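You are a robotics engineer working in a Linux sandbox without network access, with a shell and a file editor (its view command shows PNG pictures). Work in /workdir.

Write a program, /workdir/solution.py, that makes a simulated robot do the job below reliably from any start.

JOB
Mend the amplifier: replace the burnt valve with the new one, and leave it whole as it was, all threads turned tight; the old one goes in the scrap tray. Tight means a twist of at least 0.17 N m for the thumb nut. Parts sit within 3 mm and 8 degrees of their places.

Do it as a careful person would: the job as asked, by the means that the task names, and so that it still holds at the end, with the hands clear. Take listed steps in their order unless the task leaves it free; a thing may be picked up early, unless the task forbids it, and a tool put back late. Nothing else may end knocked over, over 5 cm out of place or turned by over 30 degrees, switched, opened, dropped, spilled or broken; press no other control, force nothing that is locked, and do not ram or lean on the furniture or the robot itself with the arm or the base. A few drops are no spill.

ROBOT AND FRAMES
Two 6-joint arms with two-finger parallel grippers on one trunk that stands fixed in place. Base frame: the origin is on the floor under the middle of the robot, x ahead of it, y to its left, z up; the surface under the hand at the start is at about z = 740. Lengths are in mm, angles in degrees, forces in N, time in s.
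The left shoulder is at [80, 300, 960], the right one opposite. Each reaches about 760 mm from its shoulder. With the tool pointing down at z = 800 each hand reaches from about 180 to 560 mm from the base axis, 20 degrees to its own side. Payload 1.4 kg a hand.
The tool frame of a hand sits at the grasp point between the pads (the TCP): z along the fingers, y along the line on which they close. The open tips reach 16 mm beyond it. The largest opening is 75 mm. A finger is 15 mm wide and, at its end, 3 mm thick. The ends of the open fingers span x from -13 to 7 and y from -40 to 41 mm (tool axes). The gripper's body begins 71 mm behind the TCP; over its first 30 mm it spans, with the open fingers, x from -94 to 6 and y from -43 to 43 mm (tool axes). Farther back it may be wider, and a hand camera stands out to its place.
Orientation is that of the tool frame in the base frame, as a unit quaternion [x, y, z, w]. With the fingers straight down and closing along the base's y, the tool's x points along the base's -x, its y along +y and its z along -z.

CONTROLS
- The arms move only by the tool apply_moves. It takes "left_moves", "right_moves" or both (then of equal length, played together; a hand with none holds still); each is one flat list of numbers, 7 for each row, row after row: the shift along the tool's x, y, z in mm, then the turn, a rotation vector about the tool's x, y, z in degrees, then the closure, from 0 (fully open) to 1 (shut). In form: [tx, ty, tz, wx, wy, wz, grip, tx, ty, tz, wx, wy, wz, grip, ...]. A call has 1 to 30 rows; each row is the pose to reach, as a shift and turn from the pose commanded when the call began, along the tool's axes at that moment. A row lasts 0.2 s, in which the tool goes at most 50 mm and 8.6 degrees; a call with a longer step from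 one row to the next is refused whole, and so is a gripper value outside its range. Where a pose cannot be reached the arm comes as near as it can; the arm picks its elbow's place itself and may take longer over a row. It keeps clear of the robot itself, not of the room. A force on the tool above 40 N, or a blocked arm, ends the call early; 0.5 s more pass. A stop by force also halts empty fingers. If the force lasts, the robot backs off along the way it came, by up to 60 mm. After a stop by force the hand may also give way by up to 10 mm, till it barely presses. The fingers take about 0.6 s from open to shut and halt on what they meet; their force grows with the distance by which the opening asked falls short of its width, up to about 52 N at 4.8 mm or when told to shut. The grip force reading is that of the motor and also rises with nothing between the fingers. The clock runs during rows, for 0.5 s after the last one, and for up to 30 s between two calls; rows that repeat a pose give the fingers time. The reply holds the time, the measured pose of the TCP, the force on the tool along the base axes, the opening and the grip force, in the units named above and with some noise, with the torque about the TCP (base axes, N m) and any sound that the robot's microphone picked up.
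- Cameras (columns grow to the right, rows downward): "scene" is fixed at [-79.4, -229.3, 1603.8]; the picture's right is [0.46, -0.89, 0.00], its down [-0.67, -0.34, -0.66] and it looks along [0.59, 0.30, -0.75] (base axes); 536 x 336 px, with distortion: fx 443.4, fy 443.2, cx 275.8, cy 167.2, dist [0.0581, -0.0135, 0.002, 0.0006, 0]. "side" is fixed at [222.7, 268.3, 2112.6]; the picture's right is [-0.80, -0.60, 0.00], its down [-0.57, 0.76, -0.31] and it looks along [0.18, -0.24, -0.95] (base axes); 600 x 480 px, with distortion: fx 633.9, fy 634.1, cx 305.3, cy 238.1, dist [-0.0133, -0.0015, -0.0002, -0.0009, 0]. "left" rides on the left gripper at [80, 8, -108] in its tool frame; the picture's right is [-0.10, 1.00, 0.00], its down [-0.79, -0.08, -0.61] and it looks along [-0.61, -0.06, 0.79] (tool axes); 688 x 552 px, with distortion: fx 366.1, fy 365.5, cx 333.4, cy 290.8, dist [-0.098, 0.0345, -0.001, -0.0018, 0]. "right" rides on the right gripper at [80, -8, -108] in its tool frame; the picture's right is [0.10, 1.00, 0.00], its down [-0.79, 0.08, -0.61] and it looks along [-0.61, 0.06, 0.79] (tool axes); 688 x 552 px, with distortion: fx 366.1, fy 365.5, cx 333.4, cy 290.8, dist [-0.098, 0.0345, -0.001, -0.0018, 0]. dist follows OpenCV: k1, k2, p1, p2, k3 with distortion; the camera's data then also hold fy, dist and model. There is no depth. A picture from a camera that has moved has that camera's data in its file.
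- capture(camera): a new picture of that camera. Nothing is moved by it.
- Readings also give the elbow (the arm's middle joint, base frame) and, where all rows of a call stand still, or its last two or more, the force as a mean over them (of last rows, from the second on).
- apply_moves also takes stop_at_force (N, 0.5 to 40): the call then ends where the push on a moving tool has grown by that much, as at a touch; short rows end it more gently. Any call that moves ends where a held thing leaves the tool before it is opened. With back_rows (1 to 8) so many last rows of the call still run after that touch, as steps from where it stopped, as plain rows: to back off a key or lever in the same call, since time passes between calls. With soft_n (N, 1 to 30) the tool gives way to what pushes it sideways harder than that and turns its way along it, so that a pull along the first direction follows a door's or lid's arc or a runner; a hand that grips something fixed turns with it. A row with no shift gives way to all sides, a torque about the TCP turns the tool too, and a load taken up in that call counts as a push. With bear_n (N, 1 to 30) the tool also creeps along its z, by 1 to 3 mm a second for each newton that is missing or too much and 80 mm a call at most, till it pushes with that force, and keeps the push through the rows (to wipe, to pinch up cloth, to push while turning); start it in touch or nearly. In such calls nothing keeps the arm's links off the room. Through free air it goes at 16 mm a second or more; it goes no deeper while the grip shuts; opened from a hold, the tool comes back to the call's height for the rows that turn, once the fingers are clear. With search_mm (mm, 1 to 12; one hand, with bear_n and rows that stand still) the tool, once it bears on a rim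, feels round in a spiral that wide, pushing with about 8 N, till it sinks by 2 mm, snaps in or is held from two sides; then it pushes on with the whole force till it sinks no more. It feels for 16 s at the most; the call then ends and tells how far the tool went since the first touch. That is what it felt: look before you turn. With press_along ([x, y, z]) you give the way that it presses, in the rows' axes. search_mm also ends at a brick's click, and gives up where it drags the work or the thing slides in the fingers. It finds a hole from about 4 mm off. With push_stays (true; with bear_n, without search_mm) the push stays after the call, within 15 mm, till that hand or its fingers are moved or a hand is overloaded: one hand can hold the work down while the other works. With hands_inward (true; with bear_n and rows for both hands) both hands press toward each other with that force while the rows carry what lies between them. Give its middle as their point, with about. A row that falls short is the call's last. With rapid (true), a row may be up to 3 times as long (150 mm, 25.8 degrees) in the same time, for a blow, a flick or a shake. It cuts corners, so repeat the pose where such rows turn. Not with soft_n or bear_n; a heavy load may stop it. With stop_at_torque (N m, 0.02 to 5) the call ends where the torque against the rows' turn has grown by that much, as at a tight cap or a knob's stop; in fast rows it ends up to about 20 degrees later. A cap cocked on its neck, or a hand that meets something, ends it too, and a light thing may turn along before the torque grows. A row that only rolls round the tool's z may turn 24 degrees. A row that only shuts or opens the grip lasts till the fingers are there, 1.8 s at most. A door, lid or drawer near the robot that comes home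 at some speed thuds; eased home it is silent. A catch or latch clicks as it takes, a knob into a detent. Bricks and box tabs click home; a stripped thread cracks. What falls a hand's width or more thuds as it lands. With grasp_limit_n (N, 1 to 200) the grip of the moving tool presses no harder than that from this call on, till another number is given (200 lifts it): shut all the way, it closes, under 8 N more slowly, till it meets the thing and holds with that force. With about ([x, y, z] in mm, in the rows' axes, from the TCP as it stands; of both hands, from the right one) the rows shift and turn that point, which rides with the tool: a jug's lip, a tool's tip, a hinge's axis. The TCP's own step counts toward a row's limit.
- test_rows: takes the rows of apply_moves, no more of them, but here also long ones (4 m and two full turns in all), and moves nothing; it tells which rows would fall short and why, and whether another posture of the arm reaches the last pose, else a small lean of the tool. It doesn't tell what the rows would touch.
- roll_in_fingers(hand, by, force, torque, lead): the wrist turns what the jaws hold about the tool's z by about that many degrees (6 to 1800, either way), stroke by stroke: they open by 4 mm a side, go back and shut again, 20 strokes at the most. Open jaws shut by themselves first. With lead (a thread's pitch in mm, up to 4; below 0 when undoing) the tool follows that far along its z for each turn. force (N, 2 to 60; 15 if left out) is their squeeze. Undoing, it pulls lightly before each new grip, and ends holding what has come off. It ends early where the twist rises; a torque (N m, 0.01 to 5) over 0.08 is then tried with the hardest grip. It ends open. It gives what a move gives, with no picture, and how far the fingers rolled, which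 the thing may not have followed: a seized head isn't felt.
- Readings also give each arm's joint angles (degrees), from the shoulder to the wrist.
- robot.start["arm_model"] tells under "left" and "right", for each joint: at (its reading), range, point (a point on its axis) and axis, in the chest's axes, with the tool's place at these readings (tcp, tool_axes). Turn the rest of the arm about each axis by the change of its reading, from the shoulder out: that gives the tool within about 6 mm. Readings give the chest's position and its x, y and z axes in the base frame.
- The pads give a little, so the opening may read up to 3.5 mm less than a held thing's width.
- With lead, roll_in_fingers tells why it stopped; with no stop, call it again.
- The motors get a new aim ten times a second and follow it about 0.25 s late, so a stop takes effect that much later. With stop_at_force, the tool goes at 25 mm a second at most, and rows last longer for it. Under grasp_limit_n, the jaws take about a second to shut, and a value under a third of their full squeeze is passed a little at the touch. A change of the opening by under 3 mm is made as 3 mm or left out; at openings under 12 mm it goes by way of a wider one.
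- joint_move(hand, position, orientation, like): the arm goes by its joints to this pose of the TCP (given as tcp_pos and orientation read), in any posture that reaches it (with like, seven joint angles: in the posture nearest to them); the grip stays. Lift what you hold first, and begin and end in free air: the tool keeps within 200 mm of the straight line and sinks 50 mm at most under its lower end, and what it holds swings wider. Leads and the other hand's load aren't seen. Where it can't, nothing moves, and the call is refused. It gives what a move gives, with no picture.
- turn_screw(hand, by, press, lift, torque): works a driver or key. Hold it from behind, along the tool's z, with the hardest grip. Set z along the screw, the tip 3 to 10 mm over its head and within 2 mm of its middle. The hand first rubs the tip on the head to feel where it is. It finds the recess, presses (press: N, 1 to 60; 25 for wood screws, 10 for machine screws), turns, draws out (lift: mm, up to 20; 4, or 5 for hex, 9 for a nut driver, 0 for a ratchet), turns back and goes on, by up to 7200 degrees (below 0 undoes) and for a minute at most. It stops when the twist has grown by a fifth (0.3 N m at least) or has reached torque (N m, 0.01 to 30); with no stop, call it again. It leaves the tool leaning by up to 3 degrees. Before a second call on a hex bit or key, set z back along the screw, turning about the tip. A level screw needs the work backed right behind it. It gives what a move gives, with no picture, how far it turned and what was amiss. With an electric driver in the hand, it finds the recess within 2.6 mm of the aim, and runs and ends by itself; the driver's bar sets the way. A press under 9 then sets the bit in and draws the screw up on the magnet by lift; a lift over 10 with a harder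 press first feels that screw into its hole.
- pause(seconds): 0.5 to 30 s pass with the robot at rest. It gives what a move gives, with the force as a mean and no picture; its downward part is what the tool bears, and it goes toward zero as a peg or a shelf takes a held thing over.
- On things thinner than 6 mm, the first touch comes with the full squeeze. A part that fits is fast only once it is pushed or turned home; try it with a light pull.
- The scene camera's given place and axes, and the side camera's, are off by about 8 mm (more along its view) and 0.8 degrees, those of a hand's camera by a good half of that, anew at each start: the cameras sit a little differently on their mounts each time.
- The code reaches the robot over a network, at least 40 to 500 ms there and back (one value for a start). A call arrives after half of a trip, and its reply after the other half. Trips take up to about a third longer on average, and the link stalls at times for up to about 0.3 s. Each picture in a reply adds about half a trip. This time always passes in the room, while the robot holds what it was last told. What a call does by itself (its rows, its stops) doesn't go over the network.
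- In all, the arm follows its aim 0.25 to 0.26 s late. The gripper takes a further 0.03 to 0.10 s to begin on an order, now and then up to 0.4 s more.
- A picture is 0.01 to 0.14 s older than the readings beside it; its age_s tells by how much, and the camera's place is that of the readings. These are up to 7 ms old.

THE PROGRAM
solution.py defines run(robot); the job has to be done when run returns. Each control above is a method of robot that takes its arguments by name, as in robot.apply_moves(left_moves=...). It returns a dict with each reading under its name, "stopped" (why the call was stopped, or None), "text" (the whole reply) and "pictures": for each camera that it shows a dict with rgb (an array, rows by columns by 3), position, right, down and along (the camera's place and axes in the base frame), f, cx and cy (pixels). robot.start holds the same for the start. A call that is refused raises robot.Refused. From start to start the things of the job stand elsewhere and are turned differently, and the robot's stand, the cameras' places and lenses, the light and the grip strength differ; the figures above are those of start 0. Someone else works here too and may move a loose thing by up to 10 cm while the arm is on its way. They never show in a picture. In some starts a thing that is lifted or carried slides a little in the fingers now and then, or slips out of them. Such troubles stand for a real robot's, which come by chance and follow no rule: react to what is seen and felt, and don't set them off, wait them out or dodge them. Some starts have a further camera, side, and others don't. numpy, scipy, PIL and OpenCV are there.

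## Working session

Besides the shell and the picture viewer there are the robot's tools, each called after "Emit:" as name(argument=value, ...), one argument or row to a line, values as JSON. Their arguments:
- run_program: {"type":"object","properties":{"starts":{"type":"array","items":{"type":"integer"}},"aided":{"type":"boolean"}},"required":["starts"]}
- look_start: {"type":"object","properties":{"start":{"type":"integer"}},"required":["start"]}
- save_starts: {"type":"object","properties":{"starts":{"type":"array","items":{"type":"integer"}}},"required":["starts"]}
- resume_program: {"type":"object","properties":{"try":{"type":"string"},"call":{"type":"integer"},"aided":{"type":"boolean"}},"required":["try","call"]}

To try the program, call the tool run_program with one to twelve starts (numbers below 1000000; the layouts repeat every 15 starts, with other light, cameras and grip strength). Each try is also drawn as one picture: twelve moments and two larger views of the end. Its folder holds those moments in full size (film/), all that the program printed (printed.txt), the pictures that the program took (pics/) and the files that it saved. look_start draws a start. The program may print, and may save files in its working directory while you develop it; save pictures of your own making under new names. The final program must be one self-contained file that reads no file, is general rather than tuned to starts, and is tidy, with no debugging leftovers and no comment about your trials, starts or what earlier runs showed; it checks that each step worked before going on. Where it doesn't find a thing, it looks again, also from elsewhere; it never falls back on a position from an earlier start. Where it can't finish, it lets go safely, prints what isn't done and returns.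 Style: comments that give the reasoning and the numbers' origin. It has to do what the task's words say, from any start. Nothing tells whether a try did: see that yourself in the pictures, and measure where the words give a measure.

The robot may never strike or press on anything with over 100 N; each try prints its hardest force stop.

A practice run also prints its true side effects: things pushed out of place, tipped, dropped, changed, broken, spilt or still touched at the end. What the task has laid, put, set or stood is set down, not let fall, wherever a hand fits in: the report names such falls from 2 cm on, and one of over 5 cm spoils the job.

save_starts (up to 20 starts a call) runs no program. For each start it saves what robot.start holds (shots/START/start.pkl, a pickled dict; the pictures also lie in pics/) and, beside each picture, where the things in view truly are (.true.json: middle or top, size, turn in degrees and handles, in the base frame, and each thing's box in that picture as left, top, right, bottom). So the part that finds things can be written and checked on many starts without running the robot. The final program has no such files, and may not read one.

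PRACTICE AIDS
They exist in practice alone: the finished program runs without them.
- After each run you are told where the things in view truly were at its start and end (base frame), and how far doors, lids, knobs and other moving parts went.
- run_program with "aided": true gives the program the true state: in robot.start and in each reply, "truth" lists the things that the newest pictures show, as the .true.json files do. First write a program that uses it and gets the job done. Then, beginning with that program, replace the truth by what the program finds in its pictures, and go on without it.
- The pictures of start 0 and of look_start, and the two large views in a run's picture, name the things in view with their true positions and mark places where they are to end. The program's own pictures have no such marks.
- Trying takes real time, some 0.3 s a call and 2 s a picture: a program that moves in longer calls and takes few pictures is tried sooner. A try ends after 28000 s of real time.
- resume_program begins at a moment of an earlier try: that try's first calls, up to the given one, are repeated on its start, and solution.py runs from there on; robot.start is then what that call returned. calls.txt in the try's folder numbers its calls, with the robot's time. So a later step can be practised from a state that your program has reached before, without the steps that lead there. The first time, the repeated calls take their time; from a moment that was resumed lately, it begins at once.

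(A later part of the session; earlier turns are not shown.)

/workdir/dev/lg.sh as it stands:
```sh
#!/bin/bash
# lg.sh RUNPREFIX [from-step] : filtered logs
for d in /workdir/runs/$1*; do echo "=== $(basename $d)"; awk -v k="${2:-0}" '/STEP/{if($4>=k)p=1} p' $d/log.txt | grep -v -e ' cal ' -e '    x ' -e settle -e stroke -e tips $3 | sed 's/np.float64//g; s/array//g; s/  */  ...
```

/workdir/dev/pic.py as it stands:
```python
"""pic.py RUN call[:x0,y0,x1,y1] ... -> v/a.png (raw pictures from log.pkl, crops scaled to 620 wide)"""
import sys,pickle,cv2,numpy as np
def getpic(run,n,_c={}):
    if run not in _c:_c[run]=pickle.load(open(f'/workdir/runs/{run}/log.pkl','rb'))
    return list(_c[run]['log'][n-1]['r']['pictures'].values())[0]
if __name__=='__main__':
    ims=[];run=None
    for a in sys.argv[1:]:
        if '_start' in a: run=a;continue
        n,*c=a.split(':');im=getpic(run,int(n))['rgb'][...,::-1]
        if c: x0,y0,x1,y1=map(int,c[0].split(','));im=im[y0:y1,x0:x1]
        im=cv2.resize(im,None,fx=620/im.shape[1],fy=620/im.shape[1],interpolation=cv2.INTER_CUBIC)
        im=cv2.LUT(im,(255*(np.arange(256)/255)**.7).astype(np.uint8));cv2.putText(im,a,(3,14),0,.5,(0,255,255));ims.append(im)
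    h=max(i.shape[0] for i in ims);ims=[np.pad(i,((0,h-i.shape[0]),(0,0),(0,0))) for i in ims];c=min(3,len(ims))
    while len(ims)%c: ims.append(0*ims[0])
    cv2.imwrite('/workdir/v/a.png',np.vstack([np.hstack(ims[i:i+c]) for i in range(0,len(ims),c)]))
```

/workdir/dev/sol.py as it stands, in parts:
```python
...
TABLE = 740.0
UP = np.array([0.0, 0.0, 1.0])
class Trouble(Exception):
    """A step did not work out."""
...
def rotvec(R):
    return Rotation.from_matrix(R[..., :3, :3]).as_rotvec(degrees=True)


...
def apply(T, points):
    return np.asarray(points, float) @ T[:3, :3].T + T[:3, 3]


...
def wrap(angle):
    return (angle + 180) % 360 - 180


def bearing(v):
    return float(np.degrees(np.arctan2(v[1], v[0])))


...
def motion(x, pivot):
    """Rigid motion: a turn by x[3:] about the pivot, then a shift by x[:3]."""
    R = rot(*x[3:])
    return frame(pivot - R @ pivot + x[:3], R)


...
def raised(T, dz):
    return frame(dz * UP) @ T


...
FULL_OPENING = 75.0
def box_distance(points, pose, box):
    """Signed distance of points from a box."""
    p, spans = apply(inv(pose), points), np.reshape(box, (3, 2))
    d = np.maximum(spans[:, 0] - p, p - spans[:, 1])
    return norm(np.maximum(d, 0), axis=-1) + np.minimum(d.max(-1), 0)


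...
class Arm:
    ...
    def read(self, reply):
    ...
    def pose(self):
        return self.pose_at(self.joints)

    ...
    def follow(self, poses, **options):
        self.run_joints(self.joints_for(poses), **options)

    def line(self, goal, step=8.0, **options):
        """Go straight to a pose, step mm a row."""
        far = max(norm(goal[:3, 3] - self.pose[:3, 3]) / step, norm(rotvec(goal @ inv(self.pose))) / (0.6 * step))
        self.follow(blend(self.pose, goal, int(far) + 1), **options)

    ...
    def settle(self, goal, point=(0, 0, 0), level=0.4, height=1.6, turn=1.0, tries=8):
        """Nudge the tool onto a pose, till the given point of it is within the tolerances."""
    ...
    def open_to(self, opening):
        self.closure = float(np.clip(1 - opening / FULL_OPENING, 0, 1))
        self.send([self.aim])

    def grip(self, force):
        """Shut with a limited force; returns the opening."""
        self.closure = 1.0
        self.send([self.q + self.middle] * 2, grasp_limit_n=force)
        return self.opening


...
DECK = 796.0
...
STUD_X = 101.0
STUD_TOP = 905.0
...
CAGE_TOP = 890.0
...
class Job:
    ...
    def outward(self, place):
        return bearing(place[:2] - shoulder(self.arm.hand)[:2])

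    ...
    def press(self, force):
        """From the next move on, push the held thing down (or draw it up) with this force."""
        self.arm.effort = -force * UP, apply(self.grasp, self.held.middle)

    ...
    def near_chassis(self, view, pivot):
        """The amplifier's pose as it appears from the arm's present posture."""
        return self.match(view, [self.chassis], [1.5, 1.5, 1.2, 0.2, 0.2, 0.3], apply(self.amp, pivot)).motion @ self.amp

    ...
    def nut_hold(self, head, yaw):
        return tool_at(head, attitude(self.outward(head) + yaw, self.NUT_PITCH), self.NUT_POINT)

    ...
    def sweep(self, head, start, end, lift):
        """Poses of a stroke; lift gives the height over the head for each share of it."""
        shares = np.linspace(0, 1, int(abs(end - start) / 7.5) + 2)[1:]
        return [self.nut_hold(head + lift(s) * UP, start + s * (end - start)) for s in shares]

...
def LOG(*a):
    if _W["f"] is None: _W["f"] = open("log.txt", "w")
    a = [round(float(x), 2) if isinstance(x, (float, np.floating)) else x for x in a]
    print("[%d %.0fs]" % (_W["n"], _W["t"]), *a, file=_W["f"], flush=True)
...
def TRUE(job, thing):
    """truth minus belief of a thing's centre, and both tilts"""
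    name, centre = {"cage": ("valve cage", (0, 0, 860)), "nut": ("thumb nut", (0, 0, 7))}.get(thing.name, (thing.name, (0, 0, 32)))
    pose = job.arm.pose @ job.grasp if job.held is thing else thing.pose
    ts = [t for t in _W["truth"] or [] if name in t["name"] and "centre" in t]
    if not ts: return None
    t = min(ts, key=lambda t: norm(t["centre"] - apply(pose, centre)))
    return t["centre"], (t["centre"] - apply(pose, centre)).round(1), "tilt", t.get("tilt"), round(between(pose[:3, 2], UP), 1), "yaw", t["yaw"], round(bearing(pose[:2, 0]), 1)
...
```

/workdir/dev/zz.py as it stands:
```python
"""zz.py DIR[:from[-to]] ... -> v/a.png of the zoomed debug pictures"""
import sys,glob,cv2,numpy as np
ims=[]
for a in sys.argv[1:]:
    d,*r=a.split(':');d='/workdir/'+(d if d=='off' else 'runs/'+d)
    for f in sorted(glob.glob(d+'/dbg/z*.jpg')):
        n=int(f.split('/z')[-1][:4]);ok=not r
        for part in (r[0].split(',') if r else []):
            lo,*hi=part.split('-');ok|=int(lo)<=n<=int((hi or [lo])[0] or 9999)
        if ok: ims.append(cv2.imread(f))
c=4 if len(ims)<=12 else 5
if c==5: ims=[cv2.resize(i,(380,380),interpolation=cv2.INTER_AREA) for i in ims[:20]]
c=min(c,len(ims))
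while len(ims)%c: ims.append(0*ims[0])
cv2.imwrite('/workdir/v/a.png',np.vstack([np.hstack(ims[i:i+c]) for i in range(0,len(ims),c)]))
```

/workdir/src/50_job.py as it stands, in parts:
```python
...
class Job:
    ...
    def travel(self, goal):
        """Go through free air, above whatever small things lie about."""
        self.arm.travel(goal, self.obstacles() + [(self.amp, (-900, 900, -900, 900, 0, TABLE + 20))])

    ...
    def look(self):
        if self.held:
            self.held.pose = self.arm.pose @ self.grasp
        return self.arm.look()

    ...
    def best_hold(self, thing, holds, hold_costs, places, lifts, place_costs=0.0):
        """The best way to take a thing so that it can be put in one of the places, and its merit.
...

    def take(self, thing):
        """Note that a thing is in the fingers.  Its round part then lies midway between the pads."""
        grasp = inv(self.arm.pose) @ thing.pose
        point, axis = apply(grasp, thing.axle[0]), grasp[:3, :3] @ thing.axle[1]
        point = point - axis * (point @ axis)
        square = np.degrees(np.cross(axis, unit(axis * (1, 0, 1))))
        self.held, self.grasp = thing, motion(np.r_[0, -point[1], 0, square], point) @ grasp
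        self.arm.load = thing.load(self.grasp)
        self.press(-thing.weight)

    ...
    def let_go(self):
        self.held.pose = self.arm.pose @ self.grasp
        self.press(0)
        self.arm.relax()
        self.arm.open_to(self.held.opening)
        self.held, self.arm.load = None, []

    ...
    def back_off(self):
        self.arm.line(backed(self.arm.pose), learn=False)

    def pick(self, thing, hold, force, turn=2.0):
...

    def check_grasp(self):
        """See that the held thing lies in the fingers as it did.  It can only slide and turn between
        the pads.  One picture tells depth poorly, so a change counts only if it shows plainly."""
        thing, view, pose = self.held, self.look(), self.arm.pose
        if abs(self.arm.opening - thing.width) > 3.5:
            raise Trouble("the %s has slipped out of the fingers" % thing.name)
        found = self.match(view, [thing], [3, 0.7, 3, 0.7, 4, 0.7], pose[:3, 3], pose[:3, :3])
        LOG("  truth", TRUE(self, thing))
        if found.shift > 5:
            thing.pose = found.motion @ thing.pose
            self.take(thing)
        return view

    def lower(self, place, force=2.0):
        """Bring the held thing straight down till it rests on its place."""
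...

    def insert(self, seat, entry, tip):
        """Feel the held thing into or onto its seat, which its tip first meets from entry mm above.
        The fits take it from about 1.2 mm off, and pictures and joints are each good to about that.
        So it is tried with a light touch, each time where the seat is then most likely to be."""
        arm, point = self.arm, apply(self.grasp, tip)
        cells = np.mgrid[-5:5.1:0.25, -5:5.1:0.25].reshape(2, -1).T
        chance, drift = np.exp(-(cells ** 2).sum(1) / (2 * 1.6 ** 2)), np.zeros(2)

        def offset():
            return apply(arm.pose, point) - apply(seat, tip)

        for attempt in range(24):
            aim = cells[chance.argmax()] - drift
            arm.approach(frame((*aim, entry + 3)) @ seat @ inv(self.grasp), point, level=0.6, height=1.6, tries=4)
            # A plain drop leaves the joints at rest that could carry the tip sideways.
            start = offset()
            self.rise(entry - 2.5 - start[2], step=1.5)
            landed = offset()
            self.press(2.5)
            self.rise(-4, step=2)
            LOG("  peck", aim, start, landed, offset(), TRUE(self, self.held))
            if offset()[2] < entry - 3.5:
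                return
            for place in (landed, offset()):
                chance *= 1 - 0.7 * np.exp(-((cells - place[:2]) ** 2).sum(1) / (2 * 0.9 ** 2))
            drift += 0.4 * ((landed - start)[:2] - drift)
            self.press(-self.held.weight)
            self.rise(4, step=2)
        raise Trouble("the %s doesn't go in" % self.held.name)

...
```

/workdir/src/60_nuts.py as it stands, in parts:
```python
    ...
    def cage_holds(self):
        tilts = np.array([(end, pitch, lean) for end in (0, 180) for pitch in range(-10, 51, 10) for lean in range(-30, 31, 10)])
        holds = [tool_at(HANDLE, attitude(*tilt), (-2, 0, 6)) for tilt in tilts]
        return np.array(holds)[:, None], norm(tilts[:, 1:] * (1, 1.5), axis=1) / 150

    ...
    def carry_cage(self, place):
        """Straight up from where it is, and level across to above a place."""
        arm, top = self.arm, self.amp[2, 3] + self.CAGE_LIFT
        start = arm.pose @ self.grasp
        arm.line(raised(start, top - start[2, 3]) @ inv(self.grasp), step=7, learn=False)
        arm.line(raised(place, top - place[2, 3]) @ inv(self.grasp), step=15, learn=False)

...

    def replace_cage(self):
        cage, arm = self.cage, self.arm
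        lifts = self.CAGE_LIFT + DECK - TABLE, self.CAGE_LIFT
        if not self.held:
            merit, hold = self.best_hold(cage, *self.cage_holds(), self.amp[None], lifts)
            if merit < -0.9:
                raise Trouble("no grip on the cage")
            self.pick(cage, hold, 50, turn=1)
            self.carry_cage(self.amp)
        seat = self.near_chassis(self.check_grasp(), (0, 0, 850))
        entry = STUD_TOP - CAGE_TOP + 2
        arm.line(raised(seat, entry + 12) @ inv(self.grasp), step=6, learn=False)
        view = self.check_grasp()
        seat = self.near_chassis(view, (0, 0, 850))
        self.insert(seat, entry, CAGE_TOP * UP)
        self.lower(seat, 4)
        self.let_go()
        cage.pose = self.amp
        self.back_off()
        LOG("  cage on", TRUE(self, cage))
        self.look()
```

Emit:
resume_program(
  try="024_start3",
  call=339,
  aided=true,
)

```text
start 3: the program ran to its end; ended at 878 s after 27 calls; force stops 0; side effects: amp cage is still touched; picture: runs/025_start3/film.png
truly, at the start (base frame, mm): valve cage middle [471.0, 130.0, 860.0], turned -90.0 degrees; preamp valve middle [471.0, 190.0, 821.0], turned -90.0 degrees; new valve middle [363.0, 336.0, 755.0], turned -65.0 degrees; rectifier valve middle [471.0, 70.0, 826.0], turned -90.0 degrees; thumb nut middle [471.0, 231.0, 897.0], turned -90.0 degrees; thumb nut middle [471.0, 29.0, 897.0], turned -90.0 degrees; burnt valve middle [471.0, 130.0, 831.0], turned -90.0 degrees; amp scrap top [587.0, 348.0, 744.0], turned -104.0 degrees; black bobbin middle [477.0, -364.0, 746.0], turned -90.0 degrees; cream bobbin middle [477.0, -246.0, 746.0], turned -90.0 degrees; amplifier volume knob middle [426.0, 120.0, 775.0], turned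 to -135.0 degrees (shut -135.0, open 135.0); amplifier chassis middle [503.0, 130.0, 822.0], turned -90.0 degrees; scrap tray middle [587.0, 348.0, 753.0], turned -104.0 degrees; brass base plate middle [490.0, -108.0, 760.0], turned -90.0 degrees; amplifier tone knob middle [426.0, 72.0, 775.0], turned to -135.0 degrees (shut -135.0, open 135.0); red bar magnet middle [559.0, -108.0, 752.0], turned -90.0 degrees
truly, at the end (base frame, mm): valve cage middle [468.0, 130.0, 983.0], turned -90.0 degrees; preamp valve middle [471.0, 190.0, 821.0], turned -90.0 degrees; new valve middle [471.0, 130.0, 831.0], turned -90.0 degrees; rectifier valve middle [471.0, 70.0, 826.0], turned -90.0 degrees; thumb nut middle [543.0, 179.0, 865.0], turned -80.0 degrees; thumb nut middle [544.0, 225.0, 865.0], turned -151.0 degrees; burnt valve middle [601.0, 341.0, 759.0], turned -96.0 degrees; cream bobbin middle [477.0, -246.0, 746.0], turned -90.0 degrees; black bobbin middle [477.0, -364.0, 746.0], turned -90.0 degrees; amplifier chassis middle [503.0, 130.0, 822.0], turned -90.0 degrees; amplifier volume knob middle [426.0, 120.0, 775.0], turned to -135.0 degrees (shut -135.0, open 135.0); amplifier tone knob middle [426.0, 72.0, 775.0], turned to -135.0 degrees (shut -135.0, open 135.0); brass base plate middle [490.0, -108.0, 760.0], turned -90.0 degrees; red bar magnet middle [559.0, -108.0, 752.0], turned -90.0 degrees; blue bar magnet middle [601.0, -108.0, 752.0], turned -90.0 degrees; scrap tray middle [587.0, 348.0, 753.0], turned -104.0 degrees
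truly, parts that move: amplifier volume knob turns from -135 (shut) to 135 (open) degrees: -135 at the start, -135 to -135 on the way, -135 at the end; amplifier tone knob turns from -135 (shut) to 135 (open) degrees: -135 at the start, -135 to -135 on the way, -135 at the end
the chassis is not where it should be
```

```bash
cd /workdir; W=230 dev/lg.sh 025 8 | tail -40; python dev/zz.py 025_start3
```

```text
=== 025_start3
[339 0s] STEP 8 fit call 339 real 0.04
[342 830s] match new valve (0.55, 85, ([-3.06, -0.65, 1.59, 0.51, -1.94, 0. ]), 0.9)
[342 830s] truth ([469.0, 131.0, 851.0], ([ 8.4, 8.2, -1.9]), 'tilt', 0, 0.2, 'yaw', -91.0, -90.8)
[342 830s] line 358 1.5 0.98
[342 830s] line noted ([469.0, 131.0, 851.0], ([ 8.4, 8.2, -1.9]), 'tilt', 0, 0.2, 'yaw', -91.0, -90.8)
[342 830s] match chassis (0.32, 288, ([ 0.3 , -0.23, 0.49, -0.04, -0.09, 0.11]), 0.8)
[349 843s] peck [0. 0.] [ 0.11 -0.06 15.79] [-0.54 0.22 8.43] [-0.86 0.35 2.39] ([471.0, 130.0, 832.0], ([ 9.1, 7.5, -1.9]), 'tilt', 0, 0.3, 'yaw', -90.0, -90.9)
[351 846s] push 8 [-1.36 0.48 0.85 0.04 -0.06 -0.19] [-1.9, 1.0, 11.4] 27.4 ([471.0, 130.0, 832.0], ([ 9.5, 7.4, -0.3]), 'tilt', 0, 0.2, 'yaw', -90.0, -90.9)
[352 848s] push 15 [-1.77 0.61 -0.51 0.09 0.05 -0.19] [-0.4, 0.4, 19.8] 27.4 ([471.0, 130.0, 832.0], ([9.8, 7.3, 1. ]), 'tilt', 0, 0.1, 'yaw', -90.0, -90.9)
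[353 850s] TEXT apply_moves ['heard: snap']
[353 850s] push 20 [-2.73 0.26 -3.07 0.07 0.19 -0.25] [-0.4, 1.1, 23.4] 27.4 ([471.0, 130.0, 831.0], ([10.7, 7.6, 2.6]), 'tilt', 0, 0.1, 'yaw', -90.0, -91.0)
[357 855s] STEP 9 cage on call 357 real 13.39
[357 855s] hold cage 0.67 (([ -3.93, -1.69, 922.66]), ([ 0.34, 0.32, -0.88]))
[360 860s] match cage (0.49, 163, ([-0.45, 0.6 , 0.02, -0.2 , -0.03, 0.13]), 1.2)
[363 866s] grip cage 9.4
[366 877s] match cage (0.58, 153, ([ 0.1 , -0.99, -0.1 , -0.39, -0.33, -0.13]), 2.3)
[366 877s] truth ([468.0, 130.0, 983.0], ([ 7.9, 6.5, -0.1]), 'tilt', 0, 0.6, 'yaw', -90.0, -91.0)
[366 877s] match chassis None
[366 877s] TROUBLE the chassis is not where it should be ['replace_cage', 'near_chassis', 'match']
[366 877s] real time 21.67
```

View /workdir/v/a.png

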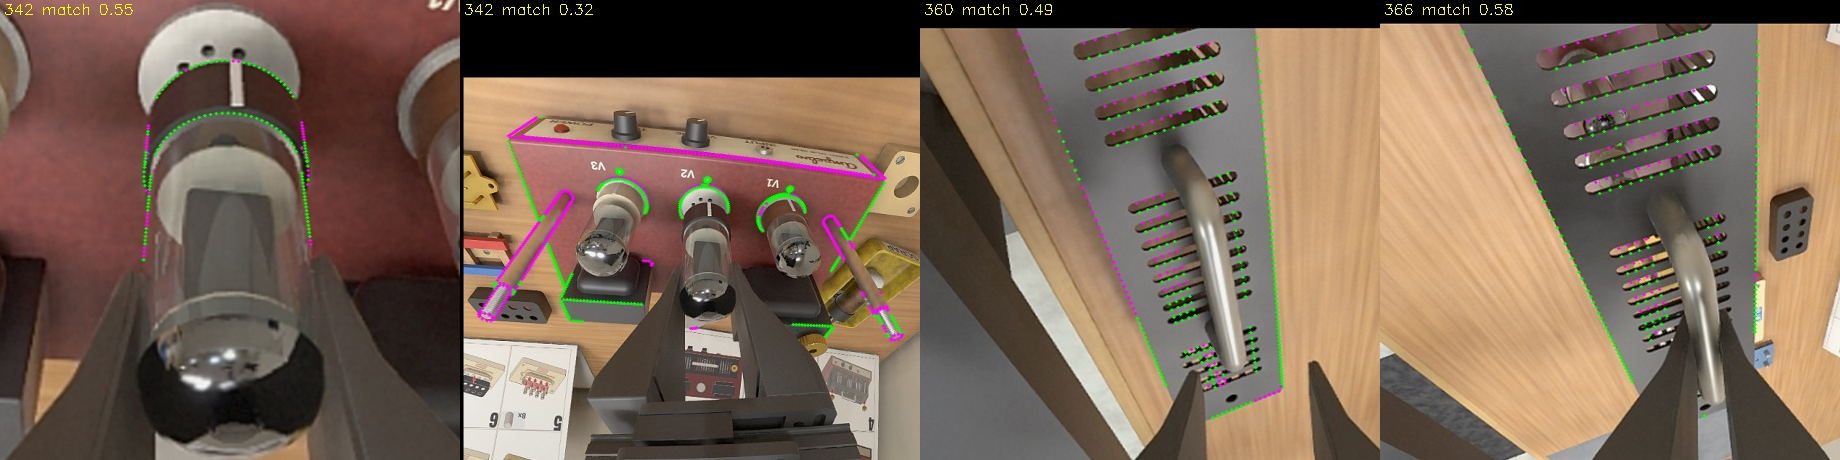

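```bash
cd /workdir; python dev/pic.py 025_start3 357 360 366
```

```text
(no output)
```

View /workdir/v/a.png

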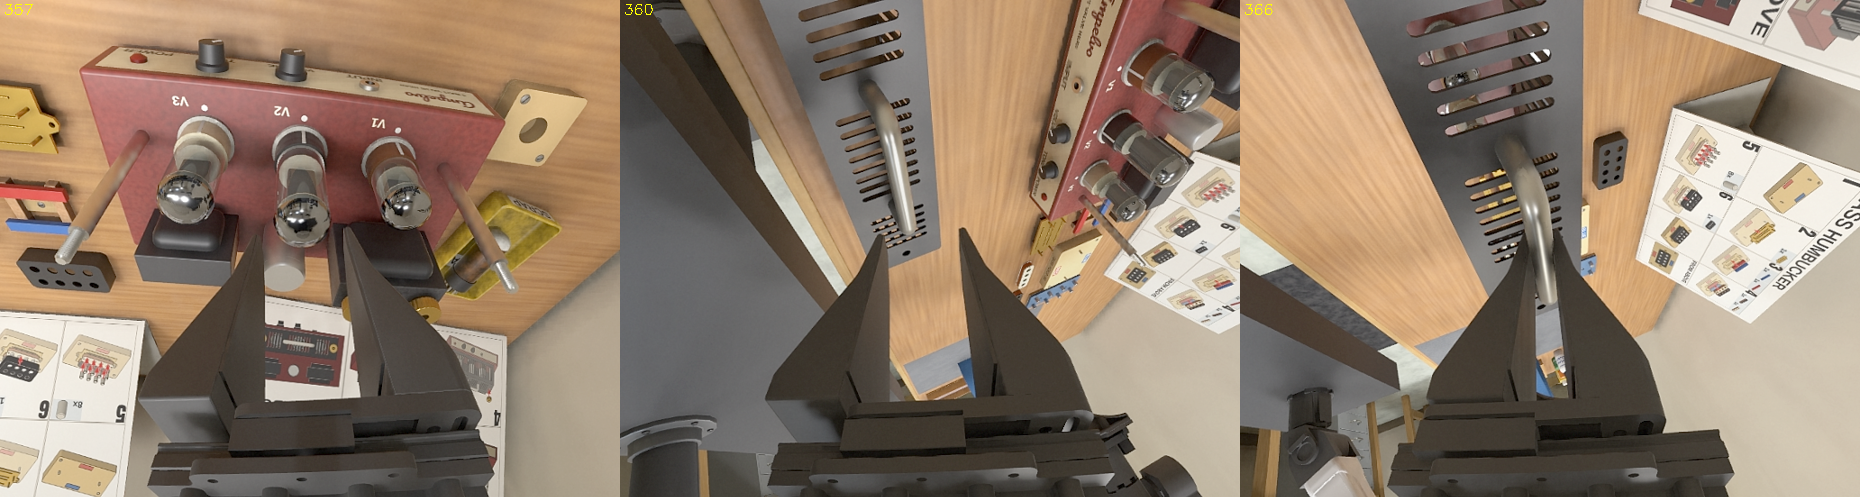

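```bash
cd /workdir; python - <<'E'
def sub(f,a,b):
    s=open(f).read();assert s.count(a)==1,(f,a,s.count(a));open(f,'w').write(s.replace(a,b))
s=open('src/60_nuts.py').read()
i=s.index('    def replace_cage(self):')
s=s[:i]+'''    def replace_cage(self):
        cage, arm = self.cage, self.arm
        lifts = self.CAGE_LIFT + DECK - TABLE, self.CAGE_LIFT
        if not self.held:
            merit, hold = self.best_hold(cage, *self.cage_holds(), self.amp[None], lifts)
            if merit < -0.9:
                raise Trouble("no grip on the cage")
            # The cage will hide the chassis, so measure that first, from where the hand is going to be.
            arm.open_to(FULL_OPENING)
            self.travel(raised(self.amp, 25) @ hold)
            self.shift_amplifier(self.near_chassis(self.look(), (0, 0, 850)))
            self.pick(cage, hold, 50, turn=1)
            self.carry_cage(self.amp)
        entry = STUD_TOP - CAGE_TOP + 2
        self.check_grasp()
        arm.line(raised(self.amp, entry + 12) @ inv(self.grasp), step=6, learn=False)
        self.check_grasp(plain=0)
        self.insert(self.amp, entry, CAGE_TOP * UP, turn=0.35)
        self.lower(self.amp, 4)
        self.let_go()
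        cage.pose = self.amp
        self.back_off()
        LOG("  cage on", TRUE(self, cage))
        self.look()

    def shift_amplifier(self, pose):
        """Correct its pose, and that of all that is on it."""
        for thing in self.things:
            if thing is not self.held and box_distance(apply(thing.pose, thing.middle), self.amp, (-130, 130, -38, 102, DECK, 930)) < 0:
                thing.pose = pose @ inv(self.amp) @ thing.pose
        self.amp = pose
'''
open('src/60_nuts.py','w').write(s)
sub('src/50_job.py','def check_grasp(self):','def check_grasp(self, plain=5):')
sub('src/50_job.py','''        if found.shift > 5:
            thing.pose = found.motion @ thing.pose
            self.take(thing)
''','''        if found.shift > plain:
            thing.pose = found.motion @ thing.pose
            self.take(thing, centred=plain > 0)
''')
sub('src/50_job.py','def take(self, thing):','def take(self, thing, centred=True):')
sub('src/50_job.py','motion(np.r_[0, -point[1], 0, square], point) @ grasp','motion(centred * np.r_[0, -point[1], 0, square], point) @ grasp')
sub('src/50_job.py','def insert(self, seat, entry, tip):','def insert(self, seat, entry, tip, turn=1.0):')
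sub('src/50_job.py','level=0.6, height=1.6, tries=4)','level=0.6, height=1.6, turn=turn, tries=4)')
sub('src/50_job.py','LOG("  peck", aim, start, landed, offset(), TRUE(self, self.held))','LOG("  peck", aim, start, landed, offset(), rotvec(arm.pose @ self.grasp @ inv(seat)), TRUE(self, self.held))')
E
python build.py 025_start3,020_start0 9,c65 11
```

```text
resume 025_start3 call 357
resume 020_start0 call 65
```

Emit:
resume_program(
  try="025_start3",
  call=357,
  aided=true,
)

```text
start 3: the program ran to its end; ended at 1387 s after 242 calls; force stops 0; side effects: amp cage is still touched; amp nut1 is still touched; picture: runs/026_start3/film.png
truly, at the start (base frame, mm): valve cage middle [471.0, 130.0, 860.0], turned -90.0 degrees; preamp valve middle [471.0, 190.0, 821.0], turned -90.0 degrees; new valve middle [363.0, 336.0, 755.0], turned -65.0 degrees; rectifier valve middle [471.0, 70.0, 826.0], turned -90.0 degrees; thumb nut middle [471.0, 231.0, 897.0], turned -90.0 degrees; thumb nut middle [471.0, 29.0, 897.0], turned -90.0 degrees; burnt valve middle [471.0, 130.0, 831.0], turned -90.0 degrees; amp scrap top [587.0, 348.0, 744.0], turned -104.0 degrees; black bobbin middle [477.0, -364.0, 746.0], turned -90.0 degrees; cream bobbin middle [477.0, -246.0, 746.0], turned -90.0 degrees; amplifier volume knob middle [426.0, 120.0, 775.0], turned to -135.0 degrees (shut -135.0, open 135.0); amplifier chassis middle [503.0, 130.0, 822.0], turned -90.0 degrees; scrap tray middle [587.0, 348.0, 753.0], turned -104.0 degrees; brass base plate middle [490.0, -108.0, 760.0], turned -90.0 degrees; amplifier tone knob middle [426.0, 72.0, 775.0], turned to -135.0 degrees (shut -135.0, open 135.0); red bar magnet middle [559.0,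 -108.0, 752.0], turned -90.0 degrees
truly, at the end (base frame, mm): valve cage middle [471.0, 130.0, 860.0], turned -90.0 degrees; preamp valve middle [471.0, 190.0, 821.0], turned -90.0 degrees; new valve middle [471.0, 130.0, 831.0], turned -90.0 degrees; rectifier valve middle [471.0, 70.0, 826.0], turned -90.0 degrees; thumb nut middle [543.0, 179.0, 865.0], turned -80.0 degrees; thumb nut middle [471.0, 29.0, 897.0], turned -131.0 degrees; burnt valve middle [601.0, 341.0, 759.0], turned -96.0 degrees; amp scrap top [587.0, 348.0, 744.0], turned -104.0 degrees; amplifier tone knob middle [426.0, 72.0, 775.0], turned to -135.0 degrees (shut -135.0, open 135.0); amplifier volume knob middle [426.0, 120.0, 775.0], turned to -135.0 degrees (shut -135.0, open 135.0); amplifier chassis middle [503.0, 130.0, 822.0], turned -90.0 degrees; brass base plate middle [490.0, -108.0, 760.0], turned -90.0 degrees; red bar magnet middle [559.0, -108.0, 752.0], turned -90.0 degrees; blue bar magnet middle [601.0, -108.0, 752.0], turned -90.0 degrees; cream bobbin middle [477.0, -246.0, 746.0], turned -90.0 degrees; black bobbin middle [477.0, -364.0, 746.0], turned -90.0 degrees
truly, parts that move: amplifier volume knob turns from -135 (shut) to 135 (open) degrees: -135 at the start, -135 to -135 on the way, -135 at the end; amplifier tone knob turns from -135 (shut) to 135 (open) degrees: -135 at the start, -135 to -135 on the way, -135 at the end
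```

```bash
cd /workdir; W=250 dev/lg.sh 026 9 | tail -70; python dev/zz.py 026_start3
```

```text
=== 026_start3
[357 0s] STEP 9 cage on call 357 real 0.03
[357 0s] hold cage 0.67 (([ -3.93, -1.69, 922.66]), ([ 0.34, 0.32, -0.88]))
[360 861s] match chassis (0.4, 209, ([ 0.37, -0.96, 1.14, -0.18, 0.06, 0.04]), 1.4)
[363 865s] match cage (0.5, 168, ([-0.41, 0.29, -0.01, -0.17, -0.04, -0.06]), 0.8)
[367 873s] grip cage 9.4
[370 884s] match cage (0.61, 159, ([ 0.2 , -0.43, -0.57, -0.29, 0.11, 0.01]), 0.5)
[370 884s] truth ([468.0, 128.0, 983.0], ([ 8.1, 7.2, -0.4]), 'tilt', 1, 0.8, 'yaw', -90.0, -90.8)
[372 888s] match cage (0.59, 139, ([ 0.21, -0.41, -0.58, -0.27, 0.1 , 0.02]), 0.5)
[372 888s] truth ([471.0, 130.0, 888.0], ([8. , 7.9, 0.1]), 'tilt', 1, 0.6, 'yaw', -90.0, -90.6)
[379 901s] peck [0. 0.] [-0.35 0. 18.28] [-0.63 0.17 14.48] [-1.67 0.54 0.28] [ 0.47 0.78 -0.07] ([470.0, 131.0, 861.0], ([ 9. , 8.8, -0.4]), 'tilt', 1, 0.9, 'yaw', -90.0, -90.9)
[380 902s] lower [-16.52 8.4 -1.49 0.5 0.93 -0.08] [1.2, -0.2, 9.1] ([470.0, 131.0, 860.0], ([9.5, 8.7, 0.5]), 'tilt', 0, 1.0, 'yaw', -90.0, -90.9)
[383 907s] cage on ([470.0, 130.0, 860.0], ([ 6.9, 8.5, -1.1]), 'tilt', 0, 0.2, 'yaw', -90.0, -90.8)
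[384 907s] STEP 10 nut 0 on call 384 real 18.68
[388 913s] match nut (0.44, 50, ([-0.09, 0.72, -0.38, 0.03, 0.01, 0. ]), 1.3)
[396 927s] grip nut 22.3
[401 935s] match nut (0.47, 39, ([-1.4 , 0.75, 0.95, -0.16, -0.38, -0.01]), 0.6)
[401 935s] truth ([468.0, 27.0, 921.0], ([ 8.3, 8.2, -1.8]), 'tilt', 1, 0.7, 'yaw', -106.0, -65.2)
[401 935s] match cage (0.39, 142, ([-0.83, 0.68, 0.51, -0.09, -0.03, 0.02]), 1.5)
[408 948s] peck [0. 0.] [ 0.1 -0.05 9.6 ] [ 0.45 -0.31 7.36] [ 0.4 -0.28 6.7 ] [ 0.64 -0.24 0.27] ([471.0, 30.0, 912.0], ([ 9.7, 9.1, -0.2]), 'tilt', 1, 0.4, 'yaw', -106.0, -64.8)
[416 961s] peck [-1.14 0.85] [-1.73 1.08 8.14] [-0.63 0.34 8.22] [-0.99 0.62 6.98] [ 0.35 0.04 -0.28] ([469.0, 31.0, 912.0], ([ 9.1, 9.1, -0.5]), 'tilt', 1, 0.1, 'yaw', -106.0, -65.3)
[421 969s] peck [0.48 1.86] [ 0.07 1.56 11.06] [0.6 1.24 7.81] [0.41 1.37 6.96] [ 0.25 -0.14 -0.12] ([471.0, 32.0, 912.0], ([ 9.7, 9.4, -0.4]), 'tilt', 1, 0.1, 'yaw', -106.0, -65.2)
[426 978s] peck [-1.53 -1.16] [-1.73 -0.85 10.49] [-1.67 -0.89 7.39] [-1.8 -0.89 6.16] [-0.12 0.24 -0.14] ([468.0, 29.0, 912.0], ([8.9, 8.6, 0.4]), 'tilt', 0, 0.5, 'yaw', -106.0, -65.2)
[434 992s] peck [-0.09 -1.78] [-0.06 -1.71 13.46] [ 0.2 -1.89 8.19] [ 0.14 -1.85 7.56] [-0.25 -0.11 -0.01] ([470.0, 28.0, 912.0], ([ 9. , 8.5, -1. ]), 'tilt', 0, 0.5, 'yaw', -106.0, -65.1)
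[441 1004s] peck [ 1.69 -0.04] [ 1.44 -0.01 12.23] [ 2.38 -0.63 9.41] [ 2.07 -0.42 6.23] [ 0.35 -0.5 -0.18] ([472.0, 30.0, 912.0], ([9.1, 9.2, 0.3]), 'tilt', 1, 0.5, 'yaw', -106.0, -65.2)
[449 1017s] peck [-1.81 2.37] [-1.8 2.17 9.83] [-0.87 1.51 8.67] [-1.78 2.17 7.08] [0.62 0.04 0.37] ([468.0, 32.0, 912.0], ([ 8.9, 8.6, -0.6]), 'tilt', 1, 0.4, 'yaw', -106.0, -64.7)
[454 1026s] peck [1.29 1.98] [ 0.77 2.16 11.94] [0.85 2.18 8.19] [0.75 2.25 7.34] [ 0.44 0. -0.18] ([471.0, 33.0, 912.0], ([ 9.4, 9.5, -0.8]), 'tilt', 1, 0.2, 'yaw', -106.0, -65.2)
[459 1034s] peck [1.8 1.28] [ 1.59 1.27 10.82] [1.53 1.57 7.9 ] [1.45 1.77 7.48] [ 0.3 -0.13 0.13] ([472.0, 32.0, 912.0], ([ 9.7, 9. , -1. ]), 'tilt', 1, 0.1, 'yaw', -106.0, -64.9)
[465 1045s] peck [-3. 0.55] [-3.13 0.97 11.05] [-3.61 1.26 7.08] [-3.79 1.39 6.06] [-0.04 0.46 0.13] ([466.0, 31.0, 912.0], ([8.8, 8.3, 0.5]), 'tilt', 0, 0.6, 'yaw', -106.0, -64.9)
[470 1054s] peck [ 1.79 -2.09] [ 1.98 -2.09 12.06] [ 1.63 -1.85 8.03] [ 0.32 -0.71 3.79] [ 0.27 0.49 -0.07] ([470.0, 29.0, 908.0], ([ 8.7, 8.4, -1.3]), 'tilt', 1, 0.5, 'yaw', -106.0, -65.1)
[471 1056s] lower [ 0.89 -0.84 -1.33 0.26 0.37 -0.05] [2.0, -0.8, 3.8] ([471.0, 29.0, 903.0], ([ 9.2, 8.6, -1.1]), 'tilt', 0, 0.4, 'yaw', -106.0, -65.1)
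[472 1059s] down 0 60 [-1.85 -0.85 -2.81] 22.3 [0.15, -0.08, 0.05] [ 0.64 1.95 -1.03 1.38 -0.63 0.74] ([471.0, 29.0, 902.0], ([11. , 9.4, -1.1]), 'tilt', 0, 0.6, 'yaw', -166.0, -125.1)
[476 1071s] down 1 60 [-1.99 -0.94 -0.38] 23.2 [0.03, -0.01, 0.09] [ 0.54 2.12 -0.56 0.99 -0.34 0.97] ([471.0, 29.0, 902.0], ([11.2, 9.5, -3.3]), 'tilt', 0, 0.6, 'yaw', 77.0, -124.8)
[480 1083s] down 2 60 [-1.97 -0.51 0.79] 23.2 [0.03, 0.04, 0.1] [ 0.56 2.11 -0.26 0.69 -0.52 1.06] ([471.0, 29.0, 902.0], ([11.1, 9.1, -4.2]), 'tilt', 0, 0.6, 'yaw', -43.0, -124.7)
[484 1095s] down 3 60 [-2.06 -0.97 1.15] 22.3 [0.05, 0.04, 0.07] [ 0.51 2.23 -0.42 0.85 -0.24 1.06] ([471.0, 29.0, 901.0], ([11.2, 9.6, -5.2]), 'tilt', 0, 0.5, 'yaw', -163.0, -124.7)
[488 1107s] down 4 60 [-1.89 -0.41 1.04] 22.3 [0.06, 0.04, 0.09] [ 0.58 2.2 -0.63 0.98 -0.62 1.16] ([471.0, 29.0, 901.0], ([11.1, 9. , -4.8]), 'tilt', 0, 0.5, 'yaw', 86.0, -124.6)
[492 1119s] down 5 60 [-1.76 -0.87 1.96] 22.9 [0.06, -0.01, 0.07] [ 0.55 1.87 0.3 0.37 -0.42 0.85] ([471.0, 29.0, 901.0], ([10.9, 9.4, -5.4]), 'tilt', 0, 0.5, 'yaw', -32.0, -124.9)
[496 1131s] down 6 60 [-2.11 -1.13 0.9 ] 23.2 [0.02, -0.01, 0.08] [ 0.57 2.44 -0.72 1.17 -0.32 0.84] ([471.0, 29.0, 900.0], ([11.3, 9.7, -5. ]), 'tilt', 0, 0.3, 'yaw', -152.0, -124.9)
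[500 1143s] down 7 60 [-1.6 0.74 -0.25] 22.3 [0.11, -0.02, 0.05] [ 0.49 2.05 0.03 0.65 -0.72 0.87] ([471.0, 29.0, 900.0], ([10.8, 7.8, -3.5]), 'tilt', 0, 0.8, 'yaw', 88.0, -124.8)
[505 1156s] down 8 60 [-1.79 -0.09 -0.58] 23.1 [0.0, -0.04, 0.07] [ 0.62 2.08 -0.38 1.09 -0.83 1.07] ([471.0, 29.0, 900.0], ([11. , 8.7, -2.8]), 'tilt', 0, 0.7, 'yaw', -29.0, -124.7)
[509 1169s] down 9 60 [-2.12 -0.01 -1.96] 23.2 [0.01, -0.01, 0.1] [ 0.6 2.12 -0.48 1.09 -0.71 0.78] ([471.0, 29.0, 899.0], ([11.3, 8.6, -2.1]), 'tilt', 0, 0.8, 'yaw', -148.0, -125.0)
[513 1181s] down 10 60 [-1.85 0.6 -0.62] 22.9 [-0.05, -0.04, 0.07] [ 0.49 2.31 -0.58 1.12 -0.63 0.87] ([471.0, 29.0, 899.0], ([11. , 8. , -3.1]), 'tilt', 0, 0.6, 'yaw', 91.0, -124.8)
[517 1193s] down 11 60 [-1.8 -0.93 0.15] 22.6 [-0.01, 0.01, 0.06] [ 0.57 1.83 0.25 0.65 -0.45 0.96] ([471.0, 29.0, 899.0], ([11. , 9.5, -3.5]), 'tilt', 0, 0.6, 'yaw', -24.0, -124.8)
[523 1207s] down 12 60 [-1.78 -0.22 0.72] 23.2 [0.06, -0.06, 0.07] [ 0.55 2.36 -0.6 1.25 -0.62 1.09] ([471.0, 29.0, 898.0], ([10.9, 8.8, -4.8]), 'tilt', 0, 0.4, 'yaw', -144.0, -124.7)
[529 1221s] down 13 60 [-1.93 -0.38 -0.61] 23.1 [0.02, 0.03, 0.08] [ 0.65 2.09 -0.19 0.97 -0.81 1.17] ([471.0, 29.0, 898.0], ([11.1, 8.9, -3.1]), 'tilt', 0, 0.8, 'yaw', 96.0, -124.6)
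[534 1233s] down 14 60 [-1.81 0.53 -0.22] 22.6 [0.04, -0.03, 0.09] [ 0.51 1.91 -0.01 0.64 -0.64 0.68] ([471.0, 29.0, 898.0], ([11. , 8. , -3.2]), 'tilt', 0, 0.8, 'yaw', -22.0, -125.0)
[540 1247s] down 15 60 [-2. -0.58 -1.36] 23.1 [0.04, 0.05, 0.04] [ 0.57 2.48 -1.03 1.66 -0.52 1.08] ([471.0, 29.0, 897.0], ([11.2, 9.2, -2.7]), 'tilt', 0, 0.4, 'yaw', -140.0, -124.7)
[546 1261s] down 16 60 [-1.85 -0.2 -1.65] 23.2 [-0.02, -0.03, 0.07] [ 0.5 2.01 -0.45 1.1 -0.43 0.76] ([471.0, 29.0, 897.0], ([11. , 8.8, -2.1]), 'tilt', 0, 0.6, 'yaw', 100.0, -124.9)
[551 1274s] down 17 60 [-1.91 1.85 -4.19] 22.6 [0.01, -0.05, 0.09] [ 0.34 2.31 -1.34 1.64 -0.52 0.75] ([471.0, 29.0, 897.0], ([11.1, 6.7, 0.8]), 'tilt', 0, 0.8, 'yaw', -21.0, -124.8)
[557 1288s] down 18 60 [-1.89 -0.82 0.85] 22.9 [0.0, -0.02, 0.18] [ 0.49 2.1 -0.16 1.02 -0.31 1.55] ([471.0, 29.0, 897.0], ([11.1, 9.4, -3.9]), 'tilt', 0, 0.6, 'yaw', -122.0, -124.2)
[562 1300s] down 19 60 [-2.17 -2.29 -3.54] 22.9 [0.01, -0.01, 0.16] [ 0.74 1.96 -0.55 1.52 -0.53 1.48] ([471.0, 29.0, 897.0], ([11.3, 10.9, 0.8]), 'tilt', 0, 0.6, 'yaw', -123.0, -124.5)
[567 1312s] down 20 60 [-2.15 -2.18 -3.19] 22.6 [0.02, 0.0, 0.21] [ 0.72 2.22 -0.85 1.85 -0.54 1.67] ([471.0, 29.0, 897.0], ([11.3, 10.8, 0.8]), 'tilt', 0, 0.5, 'yaw', -125.0, -124.3)
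[573 1326s] down 21 60 [-1.74 1.37 -2.17] 22.6 [0.07, -0.06, 0.23] [ 0.49 2.14 -0.66 1.26 -0.95 1.65] ([471.0, 29.0, 897.0], ([10.9, 7.2, 0.1]), 'tilt', 0, 0.9, 'yaw', -127.0, -124.0)
[579 1340s] down 22 60 [-2.04 -2.17 -1.78] 22.6 [0.01, -0.04, 0.17] [ 0.71 2.05 -0.46 1.49 -0.54 1.64] ([471.0, 29.0, 897.0], ([11.2, 10.7, 0.1]), 'tilt', 0, 0.4, 'yaw', -127.0, -124.3)
[585 1354s] down 23 60 [-2.12 -2.04 -2.06] 22.6 [0.03, -0.04, 0.17] [ 0.58 2.35 -0.91 1.81 -0.17 1.35] ([471.0, 29.0, 897.0], ([11.3, 10.6, 0.7]), 'tilt', 0, 0.4, 'yaw', -129.0, -124.5)
[590 1366s] down 24 60 [-1.84 -2.35 -0.79] 22.6 [-0.03, -0.04, 0.13] [ 0.67 1.9 -0.06 1.11 -0.36 1.17] ([471.0, 29.0, 897.0], ([11. , 10.9, -0.3]), 'tilt', 0, 0.4, 'yaw', -130.0, -124.7)
[595 1379s] down 25 60 [-2.28 -2.11 -1.59] 22.6 [0.0, -0.05, 0.13] [ 0.58 2.21 -0.56 1.43 -0.11 1.28] ([471.0, 29.0, 897.0], ([11.4, 10.7, 0.9]), 'tilt', 0, 0.5, 'yaw', -131.0, -124.6)
[599 1387s] real time 195.06
```

View /workdir/v/a.png

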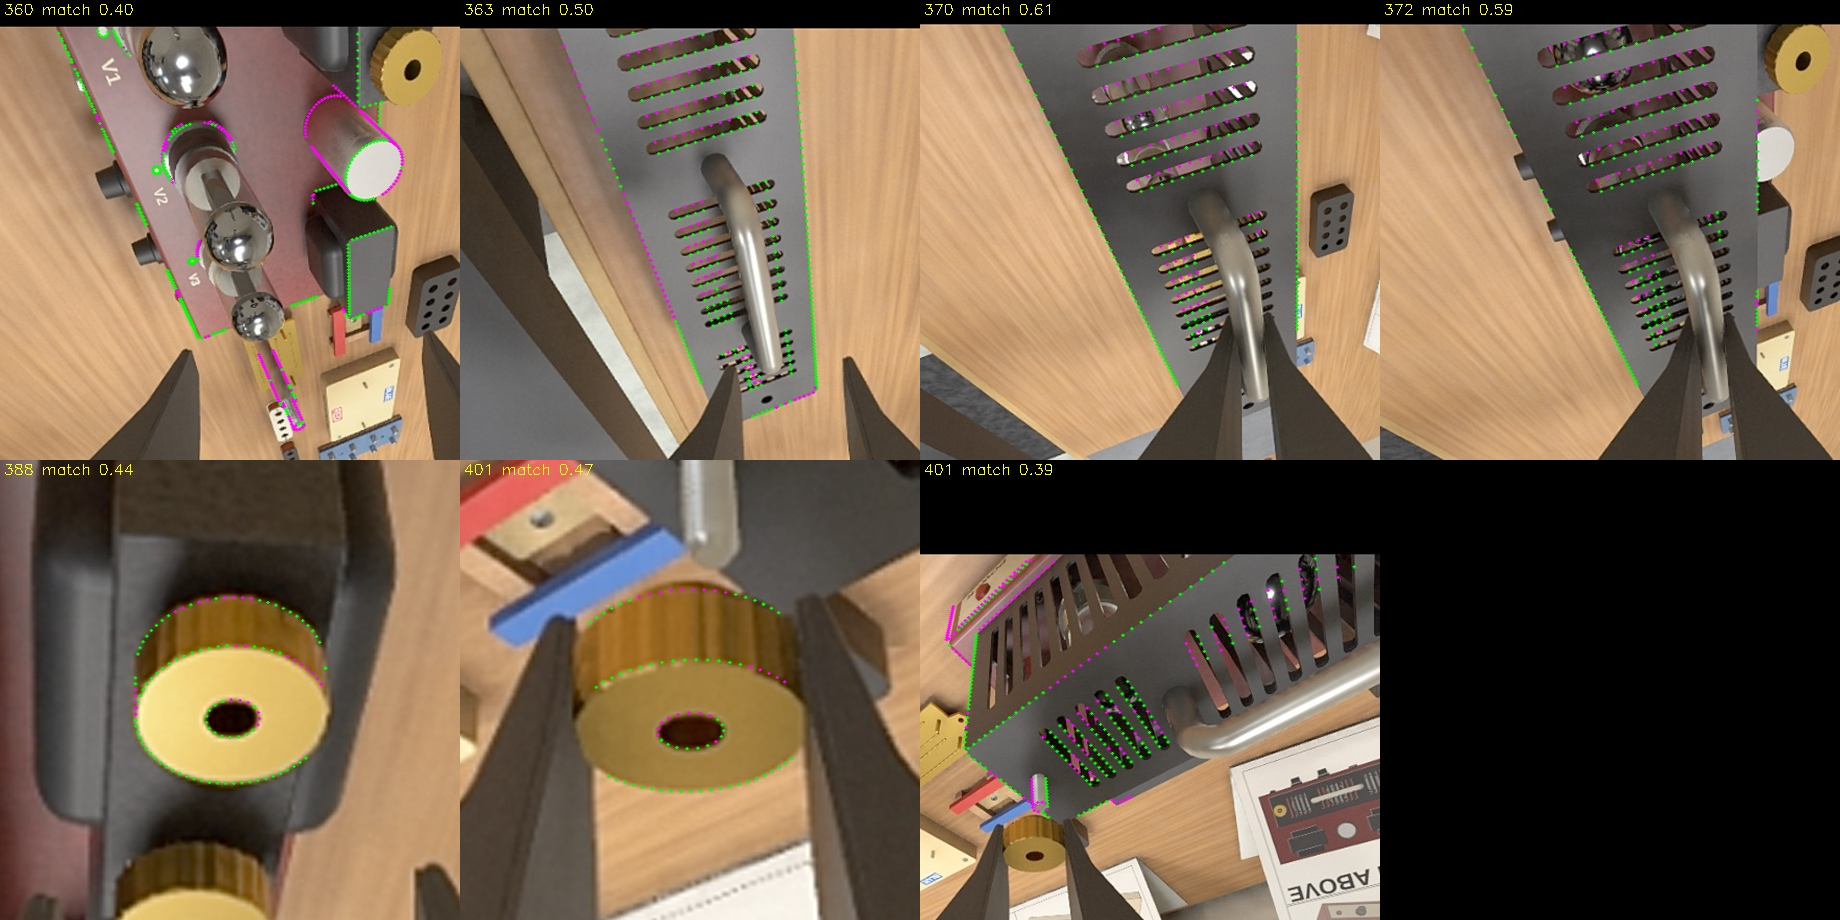

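```bash
cd /workdir; ls runs/026_start3 | grep state; cat > dev/exp.py <<'E'

def _exp(self, nut, side):
    arm = self.arm
    head = apply(arm.pose, self.NUT_POINT); head[2] = 890 + 10.5 + self.amp[2, 3]
    head[:2] = apply(self.amp, (STUD_X, 0, 0))[:2]
    self.press(0)
    for force in (18, 25, 35, 55, 55):
        arm.open_to(nut.opening)
        arm.line(self.nut_hold(head, 30), step=12); arm.settle(self.nut_hold(head, 30), self.NUT_POINT, level=1, height=2, turn=3, tries=3)
        arm.follow(self.sweep(head, 30, 24, lambda s: 0), learn=False)
        base = arm.twist
        arm.grip(force)
        yaw = 24
        for step in (2, 2, 2, 2, 2, 4, 4, 6, 15, 15):
            arm.follow(self.sweep(head, yaw, yaw - step, lambda s: 0), learn=False); yaw -= step
            LOG("tight", force, yaw, "hand", round(wrap(bearing(-arm.pose[:2, 0]) - self.outward(head)), 1), "base", base, "twist", arm.twist, "lag6", (arm.sent - arm.q)[4:], arm.opening, arm.reply[arm.hand + "_grasp_force"], TRUE(self, nut)[-2])
Job.replace_nut = _exp
E
EXP=1 python build.py 026_start3 c597 11
```

```text
state_10.pkl
state_9.pkl
state_c359.pkl
state_c362.pkl
state_c369.pkl
state_c371.pkl
state_c383.pkl
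state_c387.pkl
state_c400.pkl
state_c520.pkl
state_c526.pkl
state_c531.pkl
state_c537.pkl
state_c543.pkl
state_c548.pkl
state_c554.pkl
state_c559.pkl
state_c564.pkl
state_c570.pkl
state_c576.pkl
state_c582.pkl
state_c587.pkl
state_c592.pkl
state_c597.pkl
resume 026_start3 call 597
```

Emit:
resume_program(
  try="026_start3",
  call=597,
  aided=true,
)

```text
start 3: the program ran to its end; ended at 1508 s after 76 calls; force stops 0; side effects: amp nut1 is still touched; picture: runs/027_start3/film.png
truly, at the start (base frame, mm): valve cage middle [471.0, 130.0, 860.0], turned -90.0 degrees; preamp valve middle [471.0, 190.0, 821.0], turned -90.0 degrees; new valve middle [363.0, 336.0, 755.0], turned -65.0 degrees; rectifier valve middle [471.0, 70.0, 826.0], turned -90.0 degrees; thumb nut middle [471.0, 231.0, 897.0], turned -90.0 degrees; thumb nut middle [471.0, 29.0, 897.0], turned -90.0 degrees; burnt valve middle [471.0, 130.0, 831.0], turned -90.0 degrees; amp scrap top [587.0, 348.0, 744.0], turned -104.0 degrees; black bobbin middle [477.0, -364.0, 746.0], turned -90.0 degrees; cream bobbin middle [477.0, -246.0, 746.0], turned -90.0 degrees; amplifier volume knob middle [426.0, 120.0, 775.0], turned to -135.0 degrees (shut -135.0, open 135.0); amplifier chassis middle [503.0, 130.0, 822.0], turned -90.0 degrees; scrap tray middle [587.0, 348.0, 753.0], turned -104.0 degrees; brass base plate middle [490.0, -108.0, 760.0], turned -90.0 degrees; amplifier tone knob middle [426.0, 72.0, 775.0], turned to -135.0 degrees (shut -135.0, open 135.0); red bar magnet middle [559.0, -108.0, 752.0], turned -90.0 degrees
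truly, at the end (base frame, mm): valve cage middle [471.0, 130.0, 860.0], turned -90.0 degrees; preamp valve middle [471.0, 190.0, 821.0], turned -90.0 degrees; new valve middle [471.0, 130.0, 831.0], turned -90.0 degrees; rectifier valve middle [471.0, 70.0, 826.0], turned -90.0 degrees; thumb nut middle [543.0, 179.0, 865.0], turned -80.0 degrees; thumb nut middle [471.0, 29.0, 897.0], turned -157.0 degrees; burnt valve middle [601.0, 341.0, 759.0], turned -96.0 degrees; amp scrap top [587.0, 348.0, 744.0], turned -104.0 degrees; amplifier tone knob middle [426.0, 72.0, 775.0], turned to -135.0 degrees (shut -135.0, open 135.0); amplifier volume knob middle [426.0, 120.0, 775.0], turned to -135.0 degrees (shut -135.0, open 135.0); amplifier chassis middle [503.0, 130.0, 822.0], turned -90.0 degrees; brass base plate middle [490.0, -108.0, 760.0], turned -90.0 degrees; red bar magnet middle [559.0, -108.0, 752.0], turned -90.0 degrees; blue bar magnet middle [601.0, -108.0, 752.0], turned -90.0 degrees; cream bobbin middle [477.0, -246.0, 746.0], turned -90.0 degrees; black bobbin middle [477.0, -364.0, 746.0], turned -90.0 degrees
truly, parts that move: amplifier volume knob turns from -135 (shut) to 135 (open) degrees: -135 at the start, -135 to -135 on the way, -135 at the end; amplifier tone knob turns from -135 (shut) to 135 (open) degrees: -135 at the start, -135 to -135 on the way, -135 at the end
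```

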